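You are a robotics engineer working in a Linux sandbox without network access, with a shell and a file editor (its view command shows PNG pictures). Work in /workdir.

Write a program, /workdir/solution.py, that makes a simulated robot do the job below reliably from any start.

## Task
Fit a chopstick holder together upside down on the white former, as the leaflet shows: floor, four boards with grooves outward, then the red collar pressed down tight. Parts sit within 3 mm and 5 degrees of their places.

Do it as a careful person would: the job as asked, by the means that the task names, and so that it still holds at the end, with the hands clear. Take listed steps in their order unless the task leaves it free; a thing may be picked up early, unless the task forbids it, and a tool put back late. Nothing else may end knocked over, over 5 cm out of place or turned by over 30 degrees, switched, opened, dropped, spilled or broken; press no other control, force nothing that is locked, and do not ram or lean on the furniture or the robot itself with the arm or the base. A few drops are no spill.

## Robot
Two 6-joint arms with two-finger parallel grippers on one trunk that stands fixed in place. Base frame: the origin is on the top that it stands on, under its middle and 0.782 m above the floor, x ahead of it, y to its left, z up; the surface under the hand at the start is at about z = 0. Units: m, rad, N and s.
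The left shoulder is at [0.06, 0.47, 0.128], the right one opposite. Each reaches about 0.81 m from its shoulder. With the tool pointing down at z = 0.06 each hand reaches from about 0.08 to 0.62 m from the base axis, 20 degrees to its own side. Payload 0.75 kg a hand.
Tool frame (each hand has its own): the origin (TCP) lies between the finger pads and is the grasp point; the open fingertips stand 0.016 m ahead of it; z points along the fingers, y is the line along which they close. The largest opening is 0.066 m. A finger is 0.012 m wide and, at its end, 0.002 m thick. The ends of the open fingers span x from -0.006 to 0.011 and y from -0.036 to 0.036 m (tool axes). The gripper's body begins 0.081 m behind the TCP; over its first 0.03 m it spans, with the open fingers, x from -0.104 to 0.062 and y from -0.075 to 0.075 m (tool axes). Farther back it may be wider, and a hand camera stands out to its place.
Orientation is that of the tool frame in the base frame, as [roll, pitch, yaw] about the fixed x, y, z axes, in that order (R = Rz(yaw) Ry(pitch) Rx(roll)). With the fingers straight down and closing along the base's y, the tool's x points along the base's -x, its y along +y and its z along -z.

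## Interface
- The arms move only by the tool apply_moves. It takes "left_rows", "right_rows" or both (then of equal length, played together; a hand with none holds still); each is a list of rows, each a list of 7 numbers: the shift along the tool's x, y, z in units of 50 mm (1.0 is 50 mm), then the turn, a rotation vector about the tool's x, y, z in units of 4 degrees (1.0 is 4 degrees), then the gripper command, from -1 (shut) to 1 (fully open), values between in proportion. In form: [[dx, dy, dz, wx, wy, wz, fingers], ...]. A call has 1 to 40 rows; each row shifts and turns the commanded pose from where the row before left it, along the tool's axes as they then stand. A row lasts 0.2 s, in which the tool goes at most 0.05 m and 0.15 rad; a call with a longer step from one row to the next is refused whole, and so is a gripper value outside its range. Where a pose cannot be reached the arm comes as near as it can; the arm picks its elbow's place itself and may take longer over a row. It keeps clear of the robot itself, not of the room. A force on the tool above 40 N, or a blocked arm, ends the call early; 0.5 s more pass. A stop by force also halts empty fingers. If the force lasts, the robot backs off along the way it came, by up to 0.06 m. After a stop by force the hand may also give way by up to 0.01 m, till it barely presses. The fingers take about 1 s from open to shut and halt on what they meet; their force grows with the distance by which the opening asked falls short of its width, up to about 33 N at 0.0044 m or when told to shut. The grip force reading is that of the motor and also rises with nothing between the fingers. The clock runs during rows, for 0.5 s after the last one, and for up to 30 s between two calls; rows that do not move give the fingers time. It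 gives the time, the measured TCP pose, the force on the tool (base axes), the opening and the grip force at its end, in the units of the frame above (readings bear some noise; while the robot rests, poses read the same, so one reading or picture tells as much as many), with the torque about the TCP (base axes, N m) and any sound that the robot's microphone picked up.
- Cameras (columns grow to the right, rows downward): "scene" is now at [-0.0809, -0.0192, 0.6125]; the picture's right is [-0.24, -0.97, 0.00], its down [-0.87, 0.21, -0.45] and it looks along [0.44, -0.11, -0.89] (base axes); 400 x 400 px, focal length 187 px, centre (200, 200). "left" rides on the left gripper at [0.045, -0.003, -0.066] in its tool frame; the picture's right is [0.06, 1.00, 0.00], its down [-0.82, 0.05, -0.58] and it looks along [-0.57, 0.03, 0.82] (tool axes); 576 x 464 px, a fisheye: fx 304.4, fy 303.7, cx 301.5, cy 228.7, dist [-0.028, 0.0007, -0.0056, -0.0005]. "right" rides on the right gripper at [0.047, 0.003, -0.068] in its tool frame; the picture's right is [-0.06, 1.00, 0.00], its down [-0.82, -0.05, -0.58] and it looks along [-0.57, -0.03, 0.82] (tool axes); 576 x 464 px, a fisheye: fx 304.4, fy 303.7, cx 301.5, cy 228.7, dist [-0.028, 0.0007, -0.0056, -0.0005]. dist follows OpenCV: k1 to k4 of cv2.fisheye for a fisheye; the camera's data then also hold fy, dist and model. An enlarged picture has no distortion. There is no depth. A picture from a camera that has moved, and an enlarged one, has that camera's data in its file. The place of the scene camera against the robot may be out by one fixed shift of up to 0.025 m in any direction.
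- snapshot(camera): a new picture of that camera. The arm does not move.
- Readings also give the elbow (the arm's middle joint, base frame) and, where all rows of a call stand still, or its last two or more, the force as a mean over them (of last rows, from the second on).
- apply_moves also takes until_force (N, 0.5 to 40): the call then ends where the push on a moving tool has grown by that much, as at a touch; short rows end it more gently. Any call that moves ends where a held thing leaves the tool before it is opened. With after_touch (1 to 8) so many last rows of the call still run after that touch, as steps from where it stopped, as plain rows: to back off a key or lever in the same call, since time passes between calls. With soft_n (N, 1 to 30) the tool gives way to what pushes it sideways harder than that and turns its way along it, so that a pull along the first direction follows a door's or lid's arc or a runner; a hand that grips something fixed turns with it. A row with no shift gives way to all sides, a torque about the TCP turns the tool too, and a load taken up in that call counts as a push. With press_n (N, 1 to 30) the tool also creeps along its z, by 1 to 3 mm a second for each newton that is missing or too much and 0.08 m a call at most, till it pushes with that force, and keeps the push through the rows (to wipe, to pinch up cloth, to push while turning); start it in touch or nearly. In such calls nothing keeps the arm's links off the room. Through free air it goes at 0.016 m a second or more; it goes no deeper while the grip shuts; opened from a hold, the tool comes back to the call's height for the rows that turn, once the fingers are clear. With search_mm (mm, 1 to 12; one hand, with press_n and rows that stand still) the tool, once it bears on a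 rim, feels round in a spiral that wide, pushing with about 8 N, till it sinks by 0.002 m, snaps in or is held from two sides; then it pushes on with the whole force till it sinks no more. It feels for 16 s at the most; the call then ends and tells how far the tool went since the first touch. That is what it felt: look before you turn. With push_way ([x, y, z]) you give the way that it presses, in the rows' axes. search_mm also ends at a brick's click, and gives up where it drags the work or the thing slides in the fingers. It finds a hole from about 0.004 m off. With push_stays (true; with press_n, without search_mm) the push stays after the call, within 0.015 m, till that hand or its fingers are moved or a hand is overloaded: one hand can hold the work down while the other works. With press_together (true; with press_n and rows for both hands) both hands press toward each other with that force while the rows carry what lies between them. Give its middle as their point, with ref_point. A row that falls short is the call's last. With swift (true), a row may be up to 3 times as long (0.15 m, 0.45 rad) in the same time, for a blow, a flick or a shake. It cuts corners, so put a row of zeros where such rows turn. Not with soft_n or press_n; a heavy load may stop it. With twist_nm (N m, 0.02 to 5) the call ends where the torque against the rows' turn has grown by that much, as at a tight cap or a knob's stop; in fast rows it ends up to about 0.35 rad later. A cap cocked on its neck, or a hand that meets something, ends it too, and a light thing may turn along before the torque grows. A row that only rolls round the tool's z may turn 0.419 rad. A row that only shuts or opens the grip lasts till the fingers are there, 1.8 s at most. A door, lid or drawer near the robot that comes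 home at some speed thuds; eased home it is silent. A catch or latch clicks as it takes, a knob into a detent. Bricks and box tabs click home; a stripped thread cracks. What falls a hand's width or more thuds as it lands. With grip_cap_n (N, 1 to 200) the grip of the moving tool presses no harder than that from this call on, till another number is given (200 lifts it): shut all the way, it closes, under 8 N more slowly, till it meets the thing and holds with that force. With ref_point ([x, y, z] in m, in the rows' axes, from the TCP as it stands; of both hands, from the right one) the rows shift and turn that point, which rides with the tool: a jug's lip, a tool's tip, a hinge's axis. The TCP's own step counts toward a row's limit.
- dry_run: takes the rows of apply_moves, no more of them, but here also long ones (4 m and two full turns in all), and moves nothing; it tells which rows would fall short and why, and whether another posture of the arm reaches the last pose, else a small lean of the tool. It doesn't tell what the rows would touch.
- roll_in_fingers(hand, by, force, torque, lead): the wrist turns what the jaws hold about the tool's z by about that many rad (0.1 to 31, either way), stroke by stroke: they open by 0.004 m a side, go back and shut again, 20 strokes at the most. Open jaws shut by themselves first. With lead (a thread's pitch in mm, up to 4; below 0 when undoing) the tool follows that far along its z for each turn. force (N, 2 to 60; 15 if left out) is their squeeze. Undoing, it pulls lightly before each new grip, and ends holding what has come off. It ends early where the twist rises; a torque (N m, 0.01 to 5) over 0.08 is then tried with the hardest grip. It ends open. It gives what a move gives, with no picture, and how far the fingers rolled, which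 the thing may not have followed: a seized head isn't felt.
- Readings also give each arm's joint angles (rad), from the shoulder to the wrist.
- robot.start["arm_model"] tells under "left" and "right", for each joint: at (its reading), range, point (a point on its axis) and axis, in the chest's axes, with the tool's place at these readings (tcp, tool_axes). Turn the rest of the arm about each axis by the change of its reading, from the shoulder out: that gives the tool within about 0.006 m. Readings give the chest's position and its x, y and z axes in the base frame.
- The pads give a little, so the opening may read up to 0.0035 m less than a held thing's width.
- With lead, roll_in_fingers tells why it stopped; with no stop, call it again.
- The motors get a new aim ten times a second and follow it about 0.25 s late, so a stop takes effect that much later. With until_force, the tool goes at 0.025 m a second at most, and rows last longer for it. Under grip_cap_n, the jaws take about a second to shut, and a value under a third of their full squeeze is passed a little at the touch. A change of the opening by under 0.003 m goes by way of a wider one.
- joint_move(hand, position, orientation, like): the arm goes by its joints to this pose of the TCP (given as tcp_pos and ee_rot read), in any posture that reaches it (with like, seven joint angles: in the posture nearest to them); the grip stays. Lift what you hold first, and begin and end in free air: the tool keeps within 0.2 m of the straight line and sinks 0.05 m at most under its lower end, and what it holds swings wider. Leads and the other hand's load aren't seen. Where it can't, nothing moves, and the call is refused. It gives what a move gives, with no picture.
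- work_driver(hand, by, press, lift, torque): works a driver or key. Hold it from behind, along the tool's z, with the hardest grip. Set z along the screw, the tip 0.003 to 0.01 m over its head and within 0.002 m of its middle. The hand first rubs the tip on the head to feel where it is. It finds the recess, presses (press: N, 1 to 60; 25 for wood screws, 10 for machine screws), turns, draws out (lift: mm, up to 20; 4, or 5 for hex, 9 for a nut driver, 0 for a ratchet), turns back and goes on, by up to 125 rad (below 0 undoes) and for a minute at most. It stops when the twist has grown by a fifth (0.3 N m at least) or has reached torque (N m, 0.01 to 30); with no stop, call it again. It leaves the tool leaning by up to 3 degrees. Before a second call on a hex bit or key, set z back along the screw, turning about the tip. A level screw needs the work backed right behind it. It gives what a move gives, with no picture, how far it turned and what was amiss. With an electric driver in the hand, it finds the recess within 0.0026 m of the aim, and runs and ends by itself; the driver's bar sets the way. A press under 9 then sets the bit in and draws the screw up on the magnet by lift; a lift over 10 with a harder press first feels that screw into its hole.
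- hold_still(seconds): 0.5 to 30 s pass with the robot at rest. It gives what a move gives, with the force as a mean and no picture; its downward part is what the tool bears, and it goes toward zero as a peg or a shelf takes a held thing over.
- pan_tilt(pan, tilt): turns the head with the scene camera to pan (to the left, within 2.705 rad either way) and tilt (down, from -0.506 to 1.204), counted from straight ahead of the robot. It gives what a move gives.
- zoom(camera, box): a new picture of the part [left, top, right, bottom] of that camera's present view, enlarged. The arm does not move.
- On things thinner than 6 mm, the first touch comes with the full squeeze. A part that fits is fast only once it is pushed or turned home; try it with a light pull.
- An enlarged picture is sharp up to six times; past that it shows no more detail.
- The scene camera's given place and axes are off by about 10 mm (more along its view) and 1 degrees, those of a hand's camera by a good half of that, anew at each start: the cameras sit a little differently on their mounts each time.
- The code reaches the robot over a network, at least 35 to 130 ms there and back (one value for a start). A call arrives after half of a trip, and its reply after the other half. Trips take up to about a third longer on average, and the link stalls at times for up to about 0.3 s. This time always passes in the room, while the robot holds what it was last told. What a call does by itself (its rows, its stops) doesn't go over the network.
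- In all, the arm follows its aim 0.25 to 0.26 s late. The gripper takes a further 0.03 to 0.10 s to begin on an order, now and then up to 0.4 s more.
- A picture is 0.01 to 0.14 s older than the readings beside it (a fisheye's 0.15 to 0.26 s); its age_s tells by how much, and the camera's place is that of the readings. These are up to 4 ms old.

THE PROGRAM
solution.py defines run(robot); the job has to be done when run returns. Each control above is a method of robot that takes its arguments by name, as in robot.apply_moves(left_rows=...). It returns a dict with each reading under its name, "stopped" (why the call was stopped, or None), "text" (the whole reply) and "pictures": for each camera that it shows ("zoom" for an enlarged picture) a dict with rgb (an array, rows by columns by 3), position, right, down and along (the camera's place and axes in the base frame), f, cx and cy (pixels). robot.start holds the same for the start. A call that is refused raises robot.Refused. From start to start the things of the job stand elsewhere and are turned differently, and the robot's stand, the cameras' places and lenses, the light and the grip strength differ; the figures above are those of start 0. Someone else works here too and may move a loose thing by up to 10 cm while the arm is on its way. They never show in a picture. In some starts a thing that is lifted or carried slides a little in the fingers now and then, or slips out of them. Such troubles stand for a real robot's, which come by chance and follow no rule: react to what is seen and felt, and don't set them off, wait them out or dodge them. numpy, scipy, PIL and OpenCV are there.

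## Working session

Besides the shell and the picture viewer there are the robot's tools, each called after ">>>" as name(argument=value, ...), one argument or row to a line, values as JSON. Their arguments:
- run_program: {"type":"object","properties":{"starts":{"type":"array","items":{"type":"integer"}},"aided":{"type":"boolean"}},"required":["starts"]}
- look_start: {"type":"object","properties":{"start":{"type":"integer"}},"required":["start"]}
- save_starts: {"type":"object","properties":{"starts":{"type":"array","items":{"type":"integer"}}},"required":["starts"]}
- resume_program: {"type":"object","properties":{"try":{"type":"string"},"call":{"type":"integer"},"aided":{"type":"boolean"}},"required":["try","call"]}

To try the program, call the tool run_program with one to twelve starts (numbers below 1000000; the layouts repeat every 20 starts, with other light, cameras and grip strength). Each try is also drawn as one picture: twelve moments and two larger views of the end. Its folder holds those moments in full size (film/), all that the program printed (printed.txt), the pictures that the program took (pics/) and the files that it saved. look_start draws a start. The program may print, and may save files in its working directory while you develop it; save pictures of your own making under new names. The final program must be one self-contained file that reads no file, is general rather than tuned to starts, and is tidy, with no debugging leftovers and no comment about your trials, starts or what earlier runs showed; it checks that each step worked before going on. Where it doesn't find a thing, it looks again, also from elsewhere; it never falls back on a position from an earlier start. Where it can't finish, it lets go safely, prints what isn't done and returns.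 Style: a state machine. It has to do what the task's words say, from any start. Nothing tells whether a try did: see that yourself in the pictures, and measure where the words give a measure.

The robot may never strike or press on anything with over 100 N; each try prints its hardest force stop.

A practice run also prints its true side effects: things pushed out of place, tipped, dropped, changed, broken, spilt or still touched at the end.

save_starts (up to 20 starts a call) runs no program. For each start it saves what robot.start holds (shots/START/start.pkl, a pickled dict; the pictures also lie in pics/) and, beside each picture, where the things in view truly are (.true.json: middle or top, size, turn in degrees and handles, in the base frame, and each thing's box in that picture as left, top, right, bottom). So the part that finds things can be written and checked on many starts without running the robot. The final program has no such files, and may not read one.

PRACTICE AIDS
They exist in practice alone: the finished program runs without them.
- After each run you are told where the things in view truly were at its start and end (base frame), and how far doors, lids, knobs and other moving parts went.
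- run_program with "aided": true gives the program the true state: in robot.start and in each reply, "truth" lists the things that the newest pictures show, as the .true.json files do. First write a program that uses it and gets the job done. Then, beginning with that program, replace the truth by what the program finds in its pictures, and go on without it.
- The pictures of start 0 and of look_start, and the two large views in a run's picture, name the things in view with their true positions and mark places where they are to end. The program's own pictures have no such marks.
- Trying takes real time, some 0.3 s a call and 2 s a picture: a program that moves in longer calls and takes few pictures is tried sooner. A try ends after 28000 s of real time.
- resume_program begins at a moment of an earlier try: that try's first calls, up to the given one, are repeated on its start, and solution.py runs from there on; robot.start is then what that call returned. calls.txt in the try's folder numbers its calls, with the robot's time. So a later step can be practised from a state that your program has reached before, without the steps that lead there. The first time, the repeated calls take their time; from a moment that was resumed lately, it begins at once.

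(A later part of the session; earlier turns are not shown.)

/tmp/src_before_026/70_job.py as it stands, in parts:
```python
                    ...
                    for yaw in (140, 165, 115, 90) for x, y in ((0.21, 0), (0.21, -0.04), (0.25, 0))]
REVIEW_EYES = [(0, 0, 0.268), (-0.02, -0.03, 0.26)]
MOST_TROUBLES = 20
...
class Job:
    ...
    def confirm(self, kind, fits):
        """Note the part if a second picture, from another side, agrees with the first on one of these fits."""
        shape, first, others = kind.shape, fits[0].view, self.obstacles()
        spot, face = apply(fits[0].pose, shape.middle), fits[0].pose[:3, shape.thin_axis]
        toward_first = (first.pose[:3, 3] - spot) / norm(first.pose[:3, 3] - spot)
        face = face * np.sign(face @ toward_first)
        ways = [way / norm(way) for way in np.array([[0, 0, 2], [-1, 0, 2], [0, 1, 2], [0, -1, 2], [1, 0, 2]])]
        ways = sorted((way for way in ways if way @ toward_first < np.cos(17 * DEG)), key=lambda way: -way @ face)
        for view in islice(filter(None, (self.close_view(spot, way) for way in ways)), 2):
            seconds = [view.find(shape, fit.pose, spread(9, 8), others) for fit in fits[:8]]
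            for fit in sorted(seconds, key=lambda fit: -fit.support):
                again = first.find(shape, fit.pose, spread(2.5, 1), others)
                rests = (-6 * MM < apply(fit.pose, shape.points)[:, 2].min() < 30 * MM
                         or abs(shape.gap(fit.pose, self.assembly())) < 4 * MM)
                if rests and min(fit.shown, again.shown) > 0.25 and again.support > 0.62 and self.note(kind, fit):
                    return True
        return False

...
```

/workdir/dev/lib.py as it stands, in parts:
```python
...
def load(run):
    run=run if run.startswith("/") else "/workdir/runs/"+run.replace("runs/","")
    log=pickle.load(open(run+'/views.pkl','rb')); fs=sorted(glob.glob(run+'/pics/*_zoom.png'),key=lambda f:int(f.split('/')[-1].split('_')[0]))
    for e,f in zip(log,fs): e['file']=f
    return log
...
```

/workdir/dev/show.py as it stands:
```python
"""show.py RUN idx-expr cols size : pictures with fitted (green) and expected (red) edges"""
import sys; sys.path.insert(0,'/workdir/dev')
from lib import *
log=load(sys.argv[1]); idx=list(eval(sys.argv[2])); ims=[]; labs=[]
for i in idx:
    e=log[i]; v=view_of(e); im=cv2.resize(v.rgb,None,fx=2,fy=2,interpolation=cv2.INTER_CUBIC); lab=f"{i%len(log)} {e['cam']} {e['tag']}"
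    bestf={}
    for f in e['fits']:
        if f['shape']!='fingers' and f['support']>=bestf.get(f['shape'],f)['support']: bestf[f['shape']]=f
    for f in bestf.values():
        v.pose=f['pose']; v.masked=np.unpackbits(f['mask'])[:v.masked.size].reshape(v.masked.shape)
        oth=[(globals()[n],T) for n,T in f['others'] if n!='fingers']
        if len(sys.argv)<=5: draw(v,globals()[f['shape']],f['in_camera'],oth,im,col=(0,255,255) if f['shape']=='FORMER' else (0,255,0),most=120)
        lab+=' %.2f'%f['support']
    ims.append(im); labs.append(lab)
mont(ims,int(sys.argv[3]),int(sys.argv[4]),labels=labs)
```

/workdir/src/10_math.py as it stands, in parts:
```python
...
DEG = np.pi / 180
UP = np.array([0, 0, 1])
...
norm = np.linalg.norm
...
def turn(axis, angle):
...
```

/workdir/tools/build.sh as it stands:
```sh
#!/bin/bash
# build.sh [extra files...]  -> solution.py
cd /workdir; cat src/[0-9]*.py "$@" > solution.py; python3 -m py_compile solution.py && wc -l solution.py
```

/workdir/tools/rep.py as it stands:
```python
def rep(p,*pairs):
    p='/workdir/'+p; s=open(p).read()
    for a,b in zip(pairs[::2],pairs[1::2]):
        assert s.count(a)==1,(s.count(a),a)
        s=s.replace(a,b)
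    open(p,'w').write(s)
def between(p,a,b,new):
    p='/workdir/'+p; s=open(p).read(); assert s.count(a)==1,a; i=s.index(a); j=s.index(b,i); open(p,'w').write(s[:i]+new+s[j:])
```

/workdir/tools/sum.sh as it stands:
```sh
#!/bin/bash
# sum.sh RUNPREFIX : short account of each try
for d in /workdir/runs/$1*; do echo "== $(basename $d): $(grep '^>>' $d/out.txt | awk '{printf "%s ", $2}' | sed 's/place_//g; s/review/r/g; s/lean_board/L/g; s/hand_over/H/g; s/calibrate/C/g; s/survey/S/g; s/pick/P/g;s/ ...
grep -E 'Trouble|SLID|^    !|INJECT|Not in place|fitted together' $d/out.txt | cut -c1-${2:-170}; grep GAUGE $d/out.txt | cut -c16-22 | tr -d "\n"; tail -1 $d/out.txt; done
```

```bash
cd /workdir && python3 - <<'EOF'
import sys; sys.path.insert(0,'tools')
from rep import *
rep('src/70_job.py','''        face = face * np.sign(face @ toward_first)
        ways = [way / norm(way) for way in np.array([[0, 0, 2], [-1, 0, 2], [0, 1, 2], [0, -1, 2], [1, 0, 2]])]
        ways = sorted((way for way in ways if way @ toward_first < np.cos(17 * DEG)), key=lambda way: -way @ face)
''','''        ways = sorted((way for way in VIEWING_WAYS if way @ toward_first < np.cos(17 * DEG)),
                      key=lambda way: -abs(way @ face))
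''','''REVIEW_EYES =''','''VIEWING_WAYS = [UP] + [(turn("z", k * 60 * DEG) @ turn("y", 28 * DEG))[:3, 2] for k in range(6)]
REVIEW_EYES =''')
EOF
cat src/10_math.py src/50_arm.py
```

```text
"""Fits a chopstick holder together on its former: floor, four boards, collar.

Things are found by fitting edge models to enlarged pictures. Both arms are first calibrated on the
former. The right hand puts every part in its place; the left hand passes it the boards that it
cannot reach. Class Job is the state machine.
"""
from contextlib import suppress
from dataclasses import dataclass, replace
from enum import Enum, auto
from functools import cache
from itertools import chain, islice, product

import cv2
import numpy as np
from scipy.spatial import ConvexHull
from scipy.spatial.transform import Rotation

MM = 1e-3
DEG = np.pi / 180
UP = np.array([0, 0, 1])
HANDS = ("left", "right")
inv = np.linalg.inv
norm = np.linalg.norm


# ---------------------------------------------------------------- poses (4 x 4 matrices)

def pose(rotation=None, position=(0, 0, 0)):
    T = np.eye(4)
    if rotation is not None:
        T[:3, :3] = rotation
    T[:3, 3] = position
    return T


def shift(x=0.0, y=0.0, z=0.0):
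    return pose(position=(x, y, z))


def turn(axis, angle):
    i, j = {"x": (1, 2), "y": (2, 0), "z": (0, 1)}[axis]
    T = np.eye(4)
    T[i, i] = T[j, j] = np.cos(angle)
    T[j, i] = np.sin(angle)
    T[i, j] = -T[j, i]
    return T


def from_twist(v):
    return pose(cv2.Rodrigues(np.array(v[3:], float))[0], v[:3])


def to_twist(T):
    return np.r_[T[:3, 3], Rotation.from_matrix(T[:3, :3]).as_rotvec()]


def apply(T, points):
    return np.asarray(points) @ T[:3, :3].T + T[:3, 3]


def yaw_of(T):
    return np.arctan2(T[1, 0] - T[0, 1], T[0, 0] + T[1, 1])


def tilt_of(T):
    return np.arccos(np.clip(T[2, 2], -1, 1))


def wrap(angle, period=2 * np.pi):
    return (angle + period / 2) % period - period / 2


def apart(A, B):
    return norm(A[:3, 3] - B[:3, 3])


def angle_between(A, B):
    return np.arccos(np.clip(((A[:3, :3] * B[:3, :3]).sum() - 1) / 2, -1, 1))


def alike(A, B):
    return apart(A, B) < 8 * MM and angle_between(A, B) < 8 * DEG


def spread(mm, degrees):
    """Standard deviations of a pose along and about its own axes."""
    return np.r_[np.ones(3) * mm * MM, np.ones(3) * degrees * DEG]


# ---------------------------------------------------------------- the arms

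DOWN = pose(np.diag([-1.0, 1.0, -1.0]))
CLEAR_HEIGHT = 0.15
ROW_UNITS = spread(50, 4)
SMALLEST_STEP = 0.005  # in row units; the arm does not follow less


class Trouble(Exception):
    """A step did not work out; the weight is how much of the patience that uses up."""

    def __init__(self, reason, weight=1):
        super().__init__(reason)
        self.weight = weight


class Linkage:
    """One arm's geometry: waist, shoulder, elbow and a roll-pitch-roll wrist."""

    LOWEST = np.array([-3.0, -1.55, 0.2, -2.2, 0.25, -3.0])
    HIGHEST = np.array([3.0, 1.41, 2.8, 2.2, 2.18, 3.0])

    def __init__(self, model, chest):
        points = np.array(model["point"])
        self.shoulder = points[1] + chest
        self.upper = norm(points[3] - points[1])
        self.fore = norm(points[5] - points[3])
        self.hand = norm(model["tcp"] - points[5])

    def frames(self, q):
        """Elbow, wrist and tool poses."""
        elbow = shift(*self.shoulder) @ turn("z", q[0]) @ turn("y", q[1]) @ shift(z=self.upper)
        wrist = elbow @ turn("y", q[2]) @ shift(z=self.fore) @ turn("z", q[3])
        return elbow, wrist, wrist @ turn("y", q[4]) @ turn("z", q[5]) @ shift(z=self.hand)

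    def forward(self, q):
        return self.frames(q)[2]

    def joints(self, T):
        w = T[:3, 3] - self.hand * T[:3, 2] - self.shoulder
        waist = np.arctan2(w[1], w[0])
        bend = (w @ w - self.upper ** 2 - self.fore ** 2) / (2 * self.upper * self.fore)
        elbow = np.arccos(np.clip(bend, -1, np.cos(self.LOWEST[2])))
        shoulder = np.arctan2(np.hypot(w[0], w[1]), w[2]) - np.arctan2(
            self.fore * np.sin(elbow), self.upper + self.fore * np.cos(elbow))
        M = (turn("z", waist) @ turn("y", shoulder + elbow)).T @ T
        return np.array([waist, shoulder, elbow, np.arctan2(M[1, 2], M[0, 2]),
                         np.arccos(np.clip(M[2, 2], -1, 1)), np.arctan2(M[2, 1], -M[2, 0])])

    def allows(self, q):
        return ((q > self.LOWEST + 0.04) & (q < self.HIGHEST - 0.04)).all()

    def gravity(self, q):
        """Roughly, the torques (N m) that the arm's own weight puts on its joints."""
        elbow, wrist, tool = self.frames(q)
        hand = apply(tool, (-0.015, 0, -0.11))
        e, w = elbow[:3, 3], wrist[:3, 3]
        at_wrist = 7 * (hand - w)
        at_elbow = at_wrist + 11 * (w - e)
        at_shoulder = at_elbow + 19 * (e - self.shoulder)
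        levers = np.array([at_shoulder, at_elbow, at_wrist, at_wrist, at_wrist])
        axes = np.array([elbow[:3, 1], elbow[:3, 1], wrist[:3, 2], wrist[:3, 1], tool[:3, 2]])
        return np.r_[0, levers[:, 0] * axes[:, 1] - levers[:, 1] * axes[:, 0]]


class Calibration:
    """Joint offsets, sag, camera mounts and the former's pose, from sightings of it and of the fingers."""

    PARTS = {"left": slice(0, 18), "right": slice(18, 36), "scene": slice(36, 42), "former": slice(42, 48)}

    def __init__(self, linkages, mounts, scene):
        self.linkages, self.mounts = linkages, dict(mounts, scene=scene)
        arm = np.r_[np.array([1, 1, 1, 3, 3, 5]) * DEG, np.array([0.01, 1, 1, 8, 8, 8]) * 1e-3,
                    spread([4, 4, 9], 0.8)]
        self.sigma = np.r_[arm, arm, spread(18, 1.2), spread([100, 100, 0.7], [0.1, 0.1, 20])]
        self.x = np.zeros(48)
        self.first_former = np.eye(4)
        self.sightings = []

    def joint_error(self, hand, q):
        x = self.x[self.PARTS[hand]]
        return x[:6] + x[6:12] * self.linkages[hand].gravity(q)

    def tool(self, hand, q):
        return self.linkages[hand].forward(q + self.joint_error(hand, q))

    def mount(self, camera):
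        return self.mounts[camera] @ from_twist(self.x[self.PARTS[camera]][-6:])

    def camera(self, camera, q):
        return self.mount(camera) if camera == "scene" else self.tool(camera, q) @ self.mount(camera)

    @property
    def former(self):
        return self.first_former @ from_twist(self.x[self.PARTS["former"]])

    def set_former(self, T):
        """Begin anew with a former that stands about there."""
        self.first_former = T
        self.x[self.PARTS["former"]] = 0
        self.sightings = [s for s in self.sightings if s["thing"] != "former"]

    def add(self, thing, fit):
        slack = spread(0.15, 0.15) if thing == "fingers" else spread(0.25, 0.1)
        covariance = inv(fit.information + np.diag(spread(50, 20) ** -2)) + np.diag(slack ** 2)
        self.sightings.append({"thing": thing, "camera": fit.view.camera, "q": fit.view.joints, "at": None,
                               "seen": fit.in_camera, "weight": np.linalg.cholesky(inv(covariance)).T})
        self.solve()

    def miss(self, s):
        if s["thing"] == "fingers":
            expected = inv(self.mount(s["camera"]))
        else:
            expected = inv(self.camera(s["camera"], s["q"])) @ self.former
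        return s["weight"] @ to_twist(inv(s["seen"]) @ expected)

    def linearise(self, s):
        s["at"], s["miss"], s["slope"] = self.x.copy(), self.miss(s), np.zeros((6, len(self.x)))
        for i in np.r_[self.PARTS[s["camera"]], self.PARTS["former"]]:
            self.x[i] += 1e-6
            s["slope"][:, i] = (self.miss(s) - s["miss"]) / 1e-6
            self.x[i] -= 1e-6

    def solve(self):
        for _ in range(8):
            normal, pull = np.diag(self.sigma ** -2), -self.x / self.sigma ** 2
            for s in self.sightings:
                fresh = s["at"] is None
                if fresh or np.abs(self.x - s["at"]).max() > 0.004:
                    self.linearise(s)
                miss = s["miss"] + s["slope"] @ (self.x - s["at"])
                weight = 1.0 if fresh else 1 / (1 + miss @ miss / 36)
                normal += weight * s["slope"].T @ s["slope"]
                pull -= weight * s["slope"].T @ miss
            self.x += np.linalg.solve(normal, pull)


class Arm:
    """Moves one hand to true poses, making up for joint offsets and friction."""

    def __init__(self, rig, name, linkage):
        self.rig, self.name, self.linkage = rig, name, linkage
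        self.aim, self.aim_known = self.read_pose(), False
        self.fingers = WIDEST
        self.load = None
        self.lag_up = np.array([2.5, -2.0, 0.0, 3.5, 3.0, 3.0]) * 1e-3
        self.lag_down = np.array([-2.0, -24.0, -15.0, -3.5, -4.0, -3.5]) * 1e-3

    def reading(self, key):
        return self.rig.state[f"{self.name}_{key}"]

    def read_pose(self):
        return pose(Rotation.from_euler("xyz", self.reading("ee_rot")).as_matrix(), self.reading("tcp_pos"))

    @property
    def joints(self):
        return self.linkage.joints(self.read_pose())

    @property
    def pose(self):
        return self.rig.calibration.tool(self.name, self.joints)

    @property
    def opening(self):
        return self.reading("opening")

    @property
    def load_pose(self):
        return self.pose @ self.load.in_hand

    def joints_for(self, T):
        """The joint readings at which the tool truly has this pose."""
        q = self.linkage.joints(T)
        error = self.rig.calibration.joint_error
        return q - error(self.name, q - error(self.name, q))

    def reaches(self, *poses):
        return all(self.linkage.allows(self.joints_for(T)) for T in poses)

    def line(self, A, B, step):
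        """Poses along the straight way or, where the wrist cannot follow that, along the joints' own way."""
        M = inv(A) @ B
        roll = yaw_of(M)
        swing = to_twist(M @ turn("z", -roll))[3:]
        for roll in (roll, roll - np.sign(roll) * 2 * np.pi):
            count = int(max(norm(M[:3, 3]) / step, (norm(swing) + abs(roll)) / 0.12)) + 1
            poses = [A @ from_twist(s * np.r_[M[:3, 3], swing]) @ turn("z", s * roll)
                     for s in np.arange(count + 1) / count]
            joints = wrap(np.array([self.joints_for(T) for T in poses]))
            if np.abs(np.diff(joints, axis=0)).max() < 0.6:
                return poses[1:]
        count = int(max(norm(M[:3, 3]) / step, np.abs(joints[-1] - joints[0]).max() / 0.1)) + 2
        return [self.rig.calibration.tool(self.name, q) for q in np.linspace(joints[0], joints[-1], count)[1:]]

    def take_aim(self):
        """Command the pose that the arm has, so that it is known where the next rows begin."""
        with suppress(self.rig.robot.Refused):
            aim = self.read_pose()
            self.rig.state = self.rig.robot.joint_move(
                hand=self.name, position=self.reading("tcp_pos"), orientation=self.reading("ee_rot"),
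                like=self.reading("joint angles"))
            self.aim, self.aim_known = aim, True

    def send(self, aims, rest=1, **options):
        """Play commanded poses as rows; a stop is trouble."""
        if not self.aim_known:
            self.take_aim()
        rows, fingers = [], float(np.clip(2 * self.fingers / WIDEST - 1, -1, 1))
        for aim in aims:
            v = to_twist(inv(self.aim) @ aim)
            count = int(max(norm(v[:3]) / 0.048, norm(v[3:]) / 0.145)) + 1
            for left in range(count, 0, -1):
                row = to_twist(inv(self.aim) @ aim) / left / ROW_UNITS
                row[np.abs(row) < SMALLEST_STEP] = 0
                self.aim = self.aim @ from_twist(row * ROW_UNITS)
                rows.append([*row.tolist(), fingers])
        rows += [[0.0] * 6 + [fingers]] * rest
        for first in range(0, len(rows), 40):
            reply = self.rig.robot.apply_moves(**{f"{self.name}_rows": rows[first:first + 40]}, **options)
            self.rig.state = reply
            if reply["stopped"] or "out of reach" in reply["text"]:
                self.aim, self.aim_known = self.read_pose(), "commanded pose is now" in reply["text"]
                raise Trouble(reply["stopped"] or f"the {self.name} arm fell short")

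    def move(self, *goals, step=25 * MM, rest=1, **options):
        """Go through the poses in straight lines, each joint's command leading it by its friction."""
        q, here, aims = self.joints, self.pose, []
        lead = np.clip(self.linkage.joints(self.aim) - q, self.lag_down, self.lag_up)
        for goal in goals:
            for T in self.line(here, goal, step):
                wanted = np.clip(self.joints_for(T), Linkage.LOWEST, Linkage.HIGHEST)
                lead = np.clip(lead + 3 * wrap(wanted - q), self.lag_down, self.lag_up)
                aims.append(self.linkage.forward(wanted + lead))
                q = wanted
            here = goal
        self.send(aims, rest, **options)
        surprise = np.clip(wrap(q - self.joints), -0.008, 0.008)
        for lag in (self.lag_up, self.lag_down):
            lag += 0.2 * surprise * (lead == lag)
        self.lag_up = np.maximum(self.lag_up, self.lag_down + 0.002)

    def off(self, goal, points):
        """The largest miss of these tool points: sideways, or half the one in height."""
        miss = apply(self.pose, points) - apply(goal, points)
        return max(norm(miss[:, :2], axis=1).max(), np.abs(miss[:, 2]).max() / 2)

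    def settle(self, goal, points=(FINGERTIP,), within=0.7 * MM, tries=10):
        """Nudge the joints till these tool points are where the goal has them."""
        wanted = self.joints_for(goal)
        for tried in range(tries):
            if self.off(goal, points) < within * (1 + tried / tries):
                return
            q = self.joints
            lead = np.clip(self.linkage.joints(self.aim) - q, self.lag_down - 0.012, self.lag_up + 0.012)
            lead = np.clip(lead + wrap(wanted - q) * (2, 4, 3, 0.5, 0.5, 0.5),
                           np.minimum(lead, self.lag_down + 0.002), np.maximum(lead, self.lag_up - 0.002))
            self.send([self.linkage.forward(wanted + lead)])

    def grip(self, opening):
        self.fingers = opening
        self.send([], rest=3)

    def raised(self, T):
        """The pose, lifted till the hand and its load pass over everything on the bench."""
        points = np.concatenate(HAND.pieces)
        if self.load:
            points = np.r_[points, apply(self.load.in_hand, self.load.shape.points)]
        return shift(z=max(0, CLEAR_HEIGHT - apply(T, points)[:, 2].min())) @ T

    def travel(self, goal):
        """Straight up, across at a safe height, straight down."""
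        start = self.raised(self.pose)
        if apart(start, self.pose) > 5 * MM:
            self.move(start)
        self.take_aim()
        self.move(start, *map(self.raised, self.line(start, self.raised(goal), 0.04)), goal, step=0.042)
        if self.off(goal, [FINGERTIP]) > 0.02:
            raise Trouble(f"the {self.name} hand did not get there")

    def rise(self, height, step=10 * MM):
        self.move(shift(z=height) @ self.pose, step=step)

    def holding(self, T):
        """The tool's pose that gives the load this one."""
        return T @ inv(self.load.in_hand)

    def carry(self, *poses, **options):
        self.move(*map(self.holding, poses), **options)

    def bring(self, T, points):
        """Carry the load to a pose nearby, with care for these points of it."""
        self.carry(T, step=8 * MM)
        self.settle(self.holding(T), apply(self.load.in_hand, points), 0.6 * MM)


class Rig:
    """The robot: its arms, its cameras and what is known of their errors."""

    def __init__(self, robot):
        self.robot, self.state = robot, robot.start
        self.lenses = robot.start["pictures"]
        chest = np.array(robot.start["chest position"])
        linkages = {hand: Linkage(robot.start["arm_model"][hand], chest) for hand in HANDS}
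        self.arms = {hand: Arm(self, hand, linkages[hand]) for hand in HANDS}
        self.body = [(TRUNK, np.eye(4))] + [(ARM_BASE, shift(*linkages[hand].shoulder[:2])) for hand in HANDS]
        mounts = {hand: inv(self.arms[hand].read_pose()) @ self.stated_pose(self.lenses[hand]) for hand in HANDS}
        self.calibration = Calibration(linkages, mounts, self.stated_pose(self.lenses["scene"]))

    @staticmethod
    def stated_pose(picture):
        u, _, v = np.linalg.svd(np.c_[picture["right"], picture["down"], picture["along"]])
        return pose(u @ v, picture["position"])

    def box(self, camera, in_camera, margin):
        """The square of the camera's whole view that holds the points and a margin (rad) round them."""
        lens = self.lenses[camera]
        side = np.maximum(norm(in_camera[:, :2], axis=1, keepdims=True), 1e-9)
        angle = np.minimum(np.arctan2(side, in_camera[:, 2:]), 1.2)
        radius = angle if lens.get("model") == "fisheye" else np.tan(angle)
        size = np.array(lens["rgb"].shape[1::-1])
        u = np.clip(in_camera[:, :2] / side * radius * lens["f"] + (lens["cx"], lens["cy"]), 0, size)
        half = np.clip(np.ptp(u, axis=0).max() / 2 + margin * lens["f"], size[0] / 12, 0.4 * size[1])
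        middle = np.clip((u.min(0) + u.max(0)) / 2, half, size - half)
        return np.r_[middle - half, middle + half].round().tolist()

    def look(self, camera, points, margin=0.06):
        """An enlarged picture of these points, with the camera's true pose."""
        arm = self.arms.get(camera)
        expected = self.calibration.camera(camera, arm and arm.joints)
        box = self.box(camera, apply(inv(expected), np.atleast_2d(points)), margin)
        picture = self.robot.zoom(camera=camera, box=box)["pictures"]["zoom"]
        q = arm and arm.linkage.joints(self.stated_pose(picture) @ inv(self.calibration.mounts[camera]))
        return View(picture, self.calibration.camera(camera, q), camera, q)

    def tool_in(self, view):
        """The pose of the hand that took the picture."""
        return view.pose @ inv(self.calibration.mount(view.camera))

    def mask_fingers(self, view):
        for piece in finger_shape(self.arms[view.camera].opening).pieces:
            view.mask(apply(self.tool_in(view), piece))
        return view

    def learn(self, thing, fit):
        self.calibration.add(thing, fit)
        fit.view.pose = self.calibration.camera(fit.view.camera, fit.view.joints)
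```

```bash
cd /workdir && bash tools/build.sh dev/hooks.py dev/inject.py
```

```text
2003 solution.py
```

>>> run_program(
  starts=[201,208,203,216],
  aided=true,
)

```text
start 201: the program ran to its end; ended at 1492 s after 904 calls; force stops 0; side effects: none; picture: runs/030_start201/film.png
truly, at the start (base frame, m): narrow side board middle [0.257, 0.096, 0.068], turned -89.0 degrees; narrow side board middle [0.357, -0.314, 0.068], turned -86.0 degrees; wide side board middle [0.417, 0.098, 0.068], turned -89.0 degrees; wide side board middle [0.337, 0.097, 0.068], turned -89.0 degrees; floor piece middle [0.284, 0.001, 0.028], turned -89.0 degrees; clamping collar middle [0.26, -0.42, 0.018], turned -93.0 degrees; gluing former middle [0.325, -0.15, 0.06], turned -90.0 degrees; parts board middle [0.333, 0.052, 0.014], turned -89.0 degrees; rough wooden holder middle [0.285, 0.27, 0.032], turned -160.0 degrees; rough wooden holder middle [0.37, 0.29, 0.032], turned -162.0 degrees; holder leaflet middle [0.594, -0.076, 0.133], turned -86.0 degrees; rough wooden holder middle [0.455, 0.315, 0.032], turned -157.0 degrees; rough wooden holder middle [0.58, 0.25, 0.059], turned -62.0 degrees; parts board middle [0.276, -0.355, 0.014], turned -86.0 degrees; rough wooden holder middle [0.35, 0.44, 0.032], turned -110.0 degrees; rough wooden holder middle [0.525, -0.381, 0.059], turned -82.0 degrees
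truly, at the end (base frame, m): narrow side board middle [0.325, -0.121, 0.073], turned 180.0 degrees; narrow side board middle [0.325, -0.179, 0.073], turned 0.0 degrees; wide side board middle [0.354, -0.15, 0.073], turned 90.0 degrees; wide side board middle [0.296, -0.15, 0.073], turned -90.0 degrees; floor piece middle [0.325, -0.15, 0.116], turned 180.0 degrees; clamping collar middle [0.325, -0.15, 0.071], turned -90.0 degrees; rough wooden holder middle [0.35, 0.44, 0.032], turned -110.0 degrees; rough wooden holder middle [0.285, 0.27, 0.032], turned -160.0 degrees; grinder switch middle [0.448, -0.596, 0.068], slid to -0.0 (shut 0.0, open 0.012); speed dial middle [0.339, -0.618, 0.025], turned to 90.0 degrees (shut 0.0, open 180.0); rough wooden holder middle [0.37, 0.29, 0.032], turned -162.0 degrees; angle grinder middle [0.414, -0.587, 0.034], turned -4.0 degrees; hand brush middle [0.32, 0.63, 0.039], turned -82.0 degrees; parts board middle [0.276, -0.355, 0.014], turned -86.0 degrees; rough wooden holder middle [0.455, 0.315, 0.032], turned -157.0 degrees; mounted sanding disc middle [0.535, -0.522, 0.05], turned -4.0 degrees
truly, parts that move: grinder switch slides from 0 (shut) to 12 (open) mm: -0 at the start, -0 to -0 on the way, -0 at the end; sanding pad turns from 0 (shut) to 360 (open) degrees: -0 at the start, -0 to -0 on the way, -0 at the end; speed dial turns from 0 (shut) to 180 (open) degrees: 90 at the start, 90 to 90 on the way, 90 at the end

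start 208: the program ran to its end; ended at 1537 s after 984 calls; force stops 0; side effects: none; picture: runs/030_start208/film.png
truly, at the start (base frame, m): narrow side board middle [0.18, 0.173, 0.068], turned -91.0 degrees; narrow side board middle [0.38, -0.293, 0.068], turned -93.0 degrees; wide side board middle [0.34, 0.171, 0.068], turned -91.0 degrees; wide side board middle [0.26, 0.172, 0.068], turned -91.0 degrees; floor piece middle [0.204, 0.078, 0.028], turned -91.0 degrees; clamping collar middle [0.172, -0.305, 0.018], turned 143.0 degrees; rough wooden holder middle [0.405, 0.365, 0.032], turned -157.0 degrees; rough wooden holder middle [0.53, 0.3, 0.059], turned -62.0 degrees; rough wooden holder middle [0.32, 0.34, 0.032], turned -162.0 degrees; gluing former middle [0.275, -0.1, 0.06], turned -90.0 degrees; wood chip middle [0.49, 0.444, 0.004], turned 108.0 degrees; rough wooden holder middle [0.3, 0.49, 0.032], turned -110.0 degrees; rough wooden holder middle [0.235, 0.32, 0.032], turned -160.0 degrees; wood chip middle [0.546, 0.429, 0.003], turned -12.0 degrees; wood chip middle [0.475, 0.5, 0.003], turned 134.0 degrees; wood chip middle [0.526, 0.489, 0.003], turned -44.0 degrees
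truly, at the end (base frame, m): narrow side board middle [0.275, -0.071, 0.073], turned 180.0 degrees; narrow side board middle [0.275, -0.129, 0.073], turned 0.0 degrees; wide side board middle [0.304, -0.1, 0.073], turned 90.0 degrees; wide side board middle [0.246, -0.1, 0.073], turned -90.0 degrees; floor piece middle [0.275, -0.1, 0.116], turned -90.0 degrees; clamping collar middle [0.275, -0.1, 0.071], turned 90.0 degrees; grinder switch middle [0.398, -0.546, 0.068], slid to -0.0 (shut 0.0, open 0.012); rough wooden holder middle [0.32, 0.34, 0.032], turned -162.0 degrees; angle grinder middle [0.364, -0.537, 0.034], turned -4.0 degrees; speed dial middle [0.289, -0.568, 0.025], turned to 90.0 degrees (shut 0.0, open 180.0); rough wooden holder middle [0.235, 0.32, 0.032], turned -160.0 degrees; rough wooden holder middle [0.3, 0.49, 0.032], turned -110.0 degrees; rough wooden holder middle [0.405, 0.365, 0.032], turned -157.0 degrees; sanding pad middle [0.485, -0.483, 0.049], turned to -0.0 degrees (shut 0.0, open 360.0); mounted sanding disc middle [0.485, -0.472, 0.05], turned -4.0 degrees; parts board middle [0.294, -0.324, 0.014], turned -93.0 degrees
truly, parts that move: grinder switch slides from 0 (shut) to 12 (open) mm: -0 at the start, -0 to -0 on the way, -0 at the end; sanding pad turns from 0 (shut) to 360 (open) degrees: -0 at the start, -0 to -0 on the way, -0 at the end; speed dial turns from 0 (shut) to 180 (open) degrees: 90 at the start, 90 to 90 on the way, 90 at the end

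start 203: the program ran to its end; ended at 773 s after 504 calls; force stops 0; side effects: none; picture: runs/030_start203/film.png
truly, at the start (base frame, m): narrow side board middle [0.213, 0.185, 0.068], turned -86.0 degrees; narrow side board middle [0.379, -0.232, 0.068], turned -83.0 degrees; wide side board middle [0.372, 0.197, 0.068], turned -86.0 degrees; wide side board middle [0.293, 0.191, 0.068], turned -86.0 degrees; floor piece middle [0.245, 0.092, 0.028], turned -86.0 degrees; clamping collar middle [0.253, -0.363, 0.018], turned 172.0 degrees; gluing former middle [0.325, -0.05, 0.06], turned -90.0 degrees; parts board middle [0.291, 0.146, 0.014], turned -86.0 degrees; holder leaflet middle [0.577, 0.019, 0.133], turned -90.0 degrees; rough wooden holder middle [0.285, 0.37, 0.032], turned -160.0 degrees; parts board middle [0.299, -0.277, 0.014], turned -83.0 degrees; rough wooden holder middle [0.37, 0.39, 0.032], turned -162.0 degrees; rough wooden holder middle [0.525, -0.281, 0.059], turned -82.0 degrees; rough wooden holder middle [0.455, 0.415, 0.032], turned -157.0 degrees; rough wooden holder middle [0.58, 0.35, 0.059], turned -62.0 degrees; rough wooden holder middle [0.35, 0.54, 0.032], turned -110.0 degrees
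truly, at the end (base frame, m): narrow side board middle [0.213, 0.185, 0.068], turned -86.0 degrees; narrow side board middle [0.416, -0.052, 0.01], turned -3.0 degrees; wide side board middle [0.372, 0.197, 0.068], turned -86.0 degrees; wide side board middle [0.293, 0.191, 0.068], turned -86.0 degrees; floor piece middle [0.325, -0.05, 0.116], turned -90.0 degrees; clamping collar middle [0.253, -0.362, 0.018], turned 172.0 degrees; rough wooden holder middle [0.285, 0.37, 0.032], turned -160.0 degrees; speed dial middle [0.339, -0.518, 0.025], turned to 90.0 degrees (shut 0.0, open 180.0); grinder switch middle [0.448, -0.496, 0.068], slid to -0.0 (shut 0.0, open 0.012); rough wooden holder middle [0.37, 0.39, 0.032], turned -162.0 degrees; angle grinder middle [0.414, -0.487, 0.034], turned -4.0 degrees; rough wooden holder middle [0.35, 0.54, 0.032], turned -110.0 degrees; rough wooden holder middle [0.455, 0.415, 0.032], turned -157.0 degrees; sanding pad middle [0.535, -0.433, 0.049], turned to -0.0 degrees (shut 0.0, open 360.0); mounted sanding disc middle [0.535, -0.422, 0.05], turned -4.0 degrees; parts board middle [0.299, -0.277, 0.014], turned -83.0 degrees
truly, parts that move: grinder switch slides from 0 (shut) to 12 (open) mm: -0 at the start, -0 to -0 on the way, -0 at the end; sanding pad turns from 0 (shut) to 360 (open) degrees: -0 at the start, -0 to -0 on the way, -0 at the end; speed dial turns from 0 (shut) to 180 (open) degrees: 90 at the start, 90 to 90 on the way, 90 at the end

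start 216: the program ran to its end; ended at 1251 s after 810 calls; force stops 0; side effects: none; picture: runs/030_start216/film.png
truly, at the start (base frame, m): narrow side board middle [0.243, 0.083, 0.068], turned -88.0 degrees; narrow side board middle [0.42, -0.333, 0.068], turned -90.0 degrees; wide side board middle [0.402, 0.088, 0.068], turned -88.0 degrees; wide side board middle [0.323, 0.085, 0.068], turned -88.0 degrees; floor piece middle [0.271, -0.012, 0.028], turned -88.0 degrees; clamping collar middle [0.22, -0.373, 0.018], turned 108.0 degrees; gluing former middle [0.325, -0.15, 0.06], turned -90.0 degrees; rough wooden holder middle [0.285, 0.27, 0.032], turned -160.0 degrees; rough wooden holder middle [0.37, 0.29, 0.032], turned -162.0 degrees; parts board middle [0.319, 0.04, 0.014], turned -88.0 degrees; rough wooden holder middle [0.455, 0.315, 0.032], turned -157.0 degrees; holder leaflet middle [0.6, -0.107, 0.133], turned -86.0 degrees; rough wooden holder middle [0.58, 0.25, 0.059], turned -62.0 degrees; parts board middle [0.335, -0.368, 0.014], turned -90.0 degrees; rough wooden holder middle [0.35, 0.44, 0.032], turned -110.0 degrees; rough wooden holder middle [0.525, -0.381, 0.059], turned -82.0 degrees
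truly, at the end (base frame, m): narrow side board middle [0.325, -0.121, 0.073], turned -180.0 degrees; narrow side board middle [0.325, -0.179, 0.073], turned 0.0 degrees; wide side board middle [0.354, -0.15, 0.073], turned 90.0 degrees; wide side board middle [0.296, -0.15, 0.073], turned -90.0 degrees; floor piece middle [0.325, -0.15, 0.116], turned -90.0 degrees; clamping collar middle [0.325, -0.15, 0.07], turned 90.0 degrees; rough wooden holder middle [0.35, 0.44, 0.032], turned -110.0 degrees; grinder switch middle [0.448, -0.596, 0.068], slid to -0.0 (shut 0.0, open 0.012); rough wooden holder middle [0.285, 0.27, 0.032], turned -160.0 degrees; speed dial middle [0.339, -0.618, 0.025], turned to 90.0 degrees (shut 0.0, open 180.0); rough wooden holder middle [0.37, 0.29, 0.032], turned -162.0 degrees; angle grinder middle [0.414, -0.587, 0.034], turned -4.0 degrees; hand brush middle [0.32, 0.63, 0.039], turned -82.0 degrees; parts board middle [0.335, -0.368, 0.014], turned -90.0 degrees; rough wooden holder middle [0.455, 0.315, 0.032], turned -157.0 degrees; mounted sanding disc middle [0.535, -0.522, 0.05], turned -4.0 degrees
truly, parts that move: grinder switch slides from 0 (shut) to 12 (open) mm: -0 at the start, -0 to -0 on the way, -0 at the end; sanding pad turns from 0 (shut) to 360 (open) degrees: -0 at the start, -0 to -0 on the way, -0 at the end; speed dial turns from 0 (shut) to 180 (open) degrees: 90 at the start, 90 to 90 on the way, 90 at the end
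```

```bash
cd /workdir && bash tools/sum.sh 030 130
```

```text
== 030_start201: C S P floor REC r S P REC r S P floor r S P board r S P H REC r S P H REC r S P board r L r L r S P H board r L r S P H board REC r S P push_free REC r S P H REC r S P H board r L r S P collar REC r L r S P collar r G press r G finish 
INJECT floor place_floor right [315.9 -112.7 154.9 | -0.2 -0.6 -89.9] call 78 pic 32
Trouble in PLACE_FLOOR: injected drop
Trouble in PICK: the fingers did not get round the part
   SLID FLOOR pic 85 [-1.95  0.77  1.82] [ 0.22 -0.67 -1.17] tips now [-1.56 -0.01 -2.4 ]
INJECT left narrow board hand_over left [239.0 63.8 50.3 | 1.8 -0.4 168.5] call 278 pic 134
Trouble in HAND_OVER: injected drop
INJECT left narrow board hand_over left [209.5 -0.6 56.0 | -0.2 0.2 -40.0] call 334 pic 157
Trouble in HAND_OVER: injected drop
INJECT far wide board place_board right [245.5 -44.7 50.2 | 0.4 0.3 139.8] call 566 pic 231
Trouble in PLACE_BOARD: injected drop
Trouble in PUSH_FREE: the far wide board could not be gripped and was pushed aside
INJECT far wide board hand_over left [198.4 8.3 157.5 | 17.8 9.2 -41.2] call 646 pic 256
    ! call 647 left None ['heard: thud']
Trouble in HAND_OVER: injected drop
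INJECT collar place_collar right [300.6 -266.7 153.4 | 0.5 -0.7 -90.8] call 782 pic 295
    ! call 783 right None ['heard: thud']
Trouble in PLACE_COLLAR: injected drop
The holder is fitted together.
 71.67  70.35 cpu 302 s, 333 pictures
== 030_start203: C S P floor REC r S P floor r S P board REC r S P REC r S P REC r S P REC r S P push_free REC r S P REC r S P finish 
INJECT floor place_floor right [245.5 87.8 102.5 | -2.1 -1.3 -84.3] call 74 pic 31
Trouble in PLACE_FLOOR: injected drop
INJECT right narrow board place_board right [369.1 -196.7 53.3 | 0.5 0.2 -173.7] call 170 pic 82
Trouble in PLACE_BOARD: injected drop
Trouble in PICK: the fingers did not get round the part
Trouble in PICK: the fingers did not get round the part
Trouble in PICK: the fingers did not get round the part
Trouble in PUSH_FREE: the right narrow board could not be gripped and was pushed aside
Trouble in PICK: the fingers did not get round the part
Trouble in PICK: the fingers did not get round the part
Not in place: right narrow board, left narrow board, near wide board, far wide board, collar.
cpu 223 s, 233 pictures
== 030_start208: C S P floor REC r S P floor r S P board REC r S P REC r S P H H board r L r S P REC r S P H board r S P H REC r S P board REC r L r S P REC r S P H board r L r S P H board r L r L r L r L r S P REC r S P REC r S P collar r G press r G finish 
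INJECT floor place_floor right [202.1 76.5 101.1 | -0.6 -1.7 -91.2] call 67 pic 26
Trouble in PLACE_FLOOR: injected drop
INJECT right narrow board place_board right [360.7 -262.7 54.1 | -0.4 0.2 177.5] call 161 pic 71
Trouble in PLACE_BOARD: injected drop
    ! call 209 right at [258.8 -256.3 74.2 | 3.3 169.9 0.3] ["right joints allow a turn about the tool's z of: [1.92, -4.014]", 's
Trouble in PICK: stopped in row 7 (right hand): the held thing left the tool; the commanded pose is now the measured one
INJECT left narrow board pick left [175.6 173.8 45.5 | -0.6 0.7 -179.9] call 376 pic 152
Trouble in PICK: injected drop
INJECT near wide board hand_over left [209.7 1.0 55.1 | 0.2 -0.1 140.1] call 485 pic 195
Trouble in HAND_OVER: injected drop
    ! call 532 right at [254.2 -59.7 240.9 | -67.5 -134.1 -20.0] ["right joints allow a turn about the tool's z of: [1.222, -4.887
Trouble in PLACE_BOARD: stopped in row 6 (right hand): the held thing left the tool; the commanded pose is now the measured one
Trouble in PICK: the fingers did not get round the part
   SLID WIDE pic 240 [-0.13  0.12  2.81] [0.81 0.56 0.12] tips now [-1.61 -0.02 78.06]
INJECT collar pick right [171.2 -301.9 39.5 | 3.0 -7.8 -36.5] call 843 pic 290
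Trouble in PICK: injected drop
INJECT collar pick right [170.6 -300.2 56.1 | 2.6 -7.7 -33.4] call 874 pic 301
Trouble in PICK: injected drop
The holder is fitted together.
 71.65  70.64 cpu 280 s, 337 pictures
== 030_start216: C S P floor r P REC r S P board r S P H REC r S P H board r L r S P H board r L r S P H board REC r S P board REC r S P push_free REC r S P H board r L r S P collar REC r S P collar r G press r G press r G finish 
INJECT right narrow board pick right [423.4 -336.4 53.3 | 0.1 0.3 179.4] call 104 pic 39
Trouble in PICK: injected drop
INJECT left narrow board hand_over left [231.0 57.0 49.6 | 2.8 -0.2 168.4] call 211 pic 90
Trouble in HAND_OVER: injected drop
INJECT far wide board place_board right [233.3 -31.5 50.1 | -0.1 0.2 139.8] call 463 pic 167
Trouble in PLACE_BOARD: injected drop
INJECT far wide board place_board right [257.5 -61.2 48.8 | 0.1 0.3 139.7] call 500 pic 180
Trouble in PLACE_BOARD: injected drop
Trouble in PUSH_FREE: the far wide board could not be gripped and was pushed aside
INJECT collar place_collar right [242.4 -336.8 152.2 | 0.4 -0.7 -74.5] call 667 pic 226
    ! call 668 right None ['heard: thud']
Trouble in PLACE_COLLAR: injected drop
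The holder is fitted together.
 71.60  71.11  70.20 cpu 195 s, 276 pictures
```

```bash
cd /workdir && awk '/^>> pick right narrow/{c++} c>=2' runs/030_start203/out.txt | awk '/^>> (pick|push)/{p=1} /^>> (recover)/{p=0} p||/LOOSE/' | cut -c1-330 | sed 's/LOOSE.*\(.NARROW., .[^)]*True)\).*/LOOSE \1/' | head -70; python3 - <<'EOF'
import pickle
log=pickle.load(open('/workdir/runs/030_start203/views.pkl','rb'))
last=None
for k,e in enumerate(log):
    for t in e['truth']:
        if 'narrow' in t['name'] and t['centre'][1]<0.1:
            s=(tuple(t['centre']),t.get('tilt'),t.get('turn'))
            if s!=last and k>80: print(k,e['tag'],s); last=s
EOF
```

```text
>> pick right narrow board call 207 pic 104 t 284.4
    . pic 104 left NARROW sup 0.88 d [-4.7 -2.3 3.1 | -0.4 0.4 0.8]
    ~ settle left 2.0 -> 0.4 in 5 call 218
    . pic 105 left NARROW sup 0.86 d [1.6 -0.1 0.1 | -0.0 -0.1 1.0]
    ~ settle left 5.0 -> 5.1 in 4 call 224
    . pic 106 left NARROW sup 0.86 d [-0.3 -0.0 -0.1 | -0.0 0.0 0.1]
    ~ settle left 5.4 -> 5.1 in 4 call 230
    . pic 107 left NARROW sup 0.86 d [-0.1 -0.2 0.2 | -0.0 -0.0 -0.1]
Trouble in PICK: the fingers did not get round the part
   LOOSE 'NARROW', '[407.9 -135.5 10.0 | -78.4 -57.5 -58.4]', True)
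>> pick right narrow board call 266 pic 130 t 377.9
    . pic 130 left NARROW sup 0.86 d [-4.3 -1.3 1.8 | -0.0 1.3 2.1]
    ~ settle left 4.9 -> 0.9 in 6 call 278
    . pic 131 left NARROW sup 0.82 d [0.1 -0.7 0.4 | -0.0 -0.2 0.1]
    ~ settle left 6.5 -> 7.5 in 4 call 284
    . pic 132 left NARROW sup 0.82 d [0.2 -0.5 -0.4 | -0.1 -0.1 -0.0]
    ~ settle left 7.6 -> 7.1 in 4 call 290
    . pic 133 left NARROW sup 0.82 d [0.0 0.1 0.0 | -0.0 -0.0 0.0]
Trouble in PICK: the fingers did not get round the part
   LOOSE 'NARROW', '[408.0 -135.4 9.6 | -78.2 -57.0 -58.2]', True)
>> pick right narrow board call 326 pic 156 t 473.4
    . pic 156 left NARROW sup 0.88 d [-5.1 -2.2 3.2 | -0.4 0.4 0.8]
    ~ settle left 3.2 -> 0.7 in 2 call 334
    . pic 157 left NARROW sup 0.85 d [1.7 -0.4 0.1 | -0.0 -0.0 1.1]
    ~ settle left 4.8 -> 5.0 in 4 call 340
    . pic 158 left NARROW sup 0.86 d [-0.2 -0.1 -0.3 | -0.0 -0.1 0.0]
    ~ settle left 5.3 -> 5.2 in 4 call 346
    . pic 159 left NARROW sup 0.86 d [-0.0 -0.2 0.1 | -0.0 -0.0 -0.0]
Trouble in PICK: the fingers did not get round the part
   LOOSE 'NARROW', '[407.9 -135.7 9.9 | -78.4 -57.5 -58.4]', True)
>> pick right narrow board call 382 pic 182 t 563.1
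>> push_free right narrow board call 382 pic 182 t 563.1
    # grip right 0.0 F 17.7 moved [0.2 -0.5 -0.5 | -0.0 -0.1 -0.4] call 383
    ~ settle right 1.2 -> 0.5 in 1 call 387
Trouble in PUSH_FREE: the right narrow board could not be gripped and was pushed aside
   LOOSE 'NARROW', '[413.6 -112.4 8.8 | -78.6 -58.4 -60.9]', True)
>> pick right narrow board call 423 pic 204 t 640.0
    . pic 204 left NARROW sup 0.85 d [-3.6 -1.4 1.9 | -0.1 1.1 2.2]
    ~ settle left 3.0 -> 0.9 in 5 call 434
    . pic 205 left NARROW sup 0.83 d [-0.1 -0.6 -0.3 | -0.0 -0.1 0.1]
    ~ settle left 3.0 -> 3.4 in 4 call 440
    . pic 206 left NARROW sup 0.84 d [-0.1 -0.4 0.0 | -0.1 -0.0 -0.1]
    ~ settle left 3.6 -> 3.6 in 4 call 446
    . pic 207 left NARROW sup 0.84 d [-0.1 0.0 -0.3 | -0.0 0.0 0.0]
Trouble in PICK: the fingers did not get round the part
   LOOSE 'NARROW', '[413.6 -112.1 8.6 | -78.7 -58.3 -60.9]', True)
>> pick right narrow board call 481 pic 229 t 734.5
    . pic 229 left NARROW sup 0.87 d [-4.1 -2.0 2.7 | -0.3 0.7 1.1]
    ~ settle left 2.4 -> 0.2 in 2 call 489
    . pic 230 left NARROW sup 0.86 d [0.7 -0.3 0.2 | -0.0 -0.1 1.1]
    ~ settle left 3.3 -> 3.2 in 4 call 495
    . pic 231 left NARROW sup 0.84 d [-0.1 -0.2 -0.1 | -0.0 -0.1 0.1]
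    ~ settle left 3.4 -> 3.2 in 4 call 501
    . pic 232 left NARROW sup 0.84 d [0.2 -0.0 -0.1 | 0.0 -0.0 0.0]
Trouble in PICK: the fingers did not get round the part
>> finish right narrow board call 502 pic 233 t 764.7
Not in place: right narrow board, left narrow board, near wide board, far wide board, collar.
cpu 223 s, 233 pictures
81 pick ((0.379, -0.231, 0.115), 1, None)
82 recover ((0.409, -0.076, 0.011), 90, None)
182 recover ((0.416, -0.052, 0.01), 91, None)
```

```bash
cd /workdir && python3 dev/show.py 030_start203 "[104,106,132,207,232,229]" 3 400
```

```text
(no output)
```

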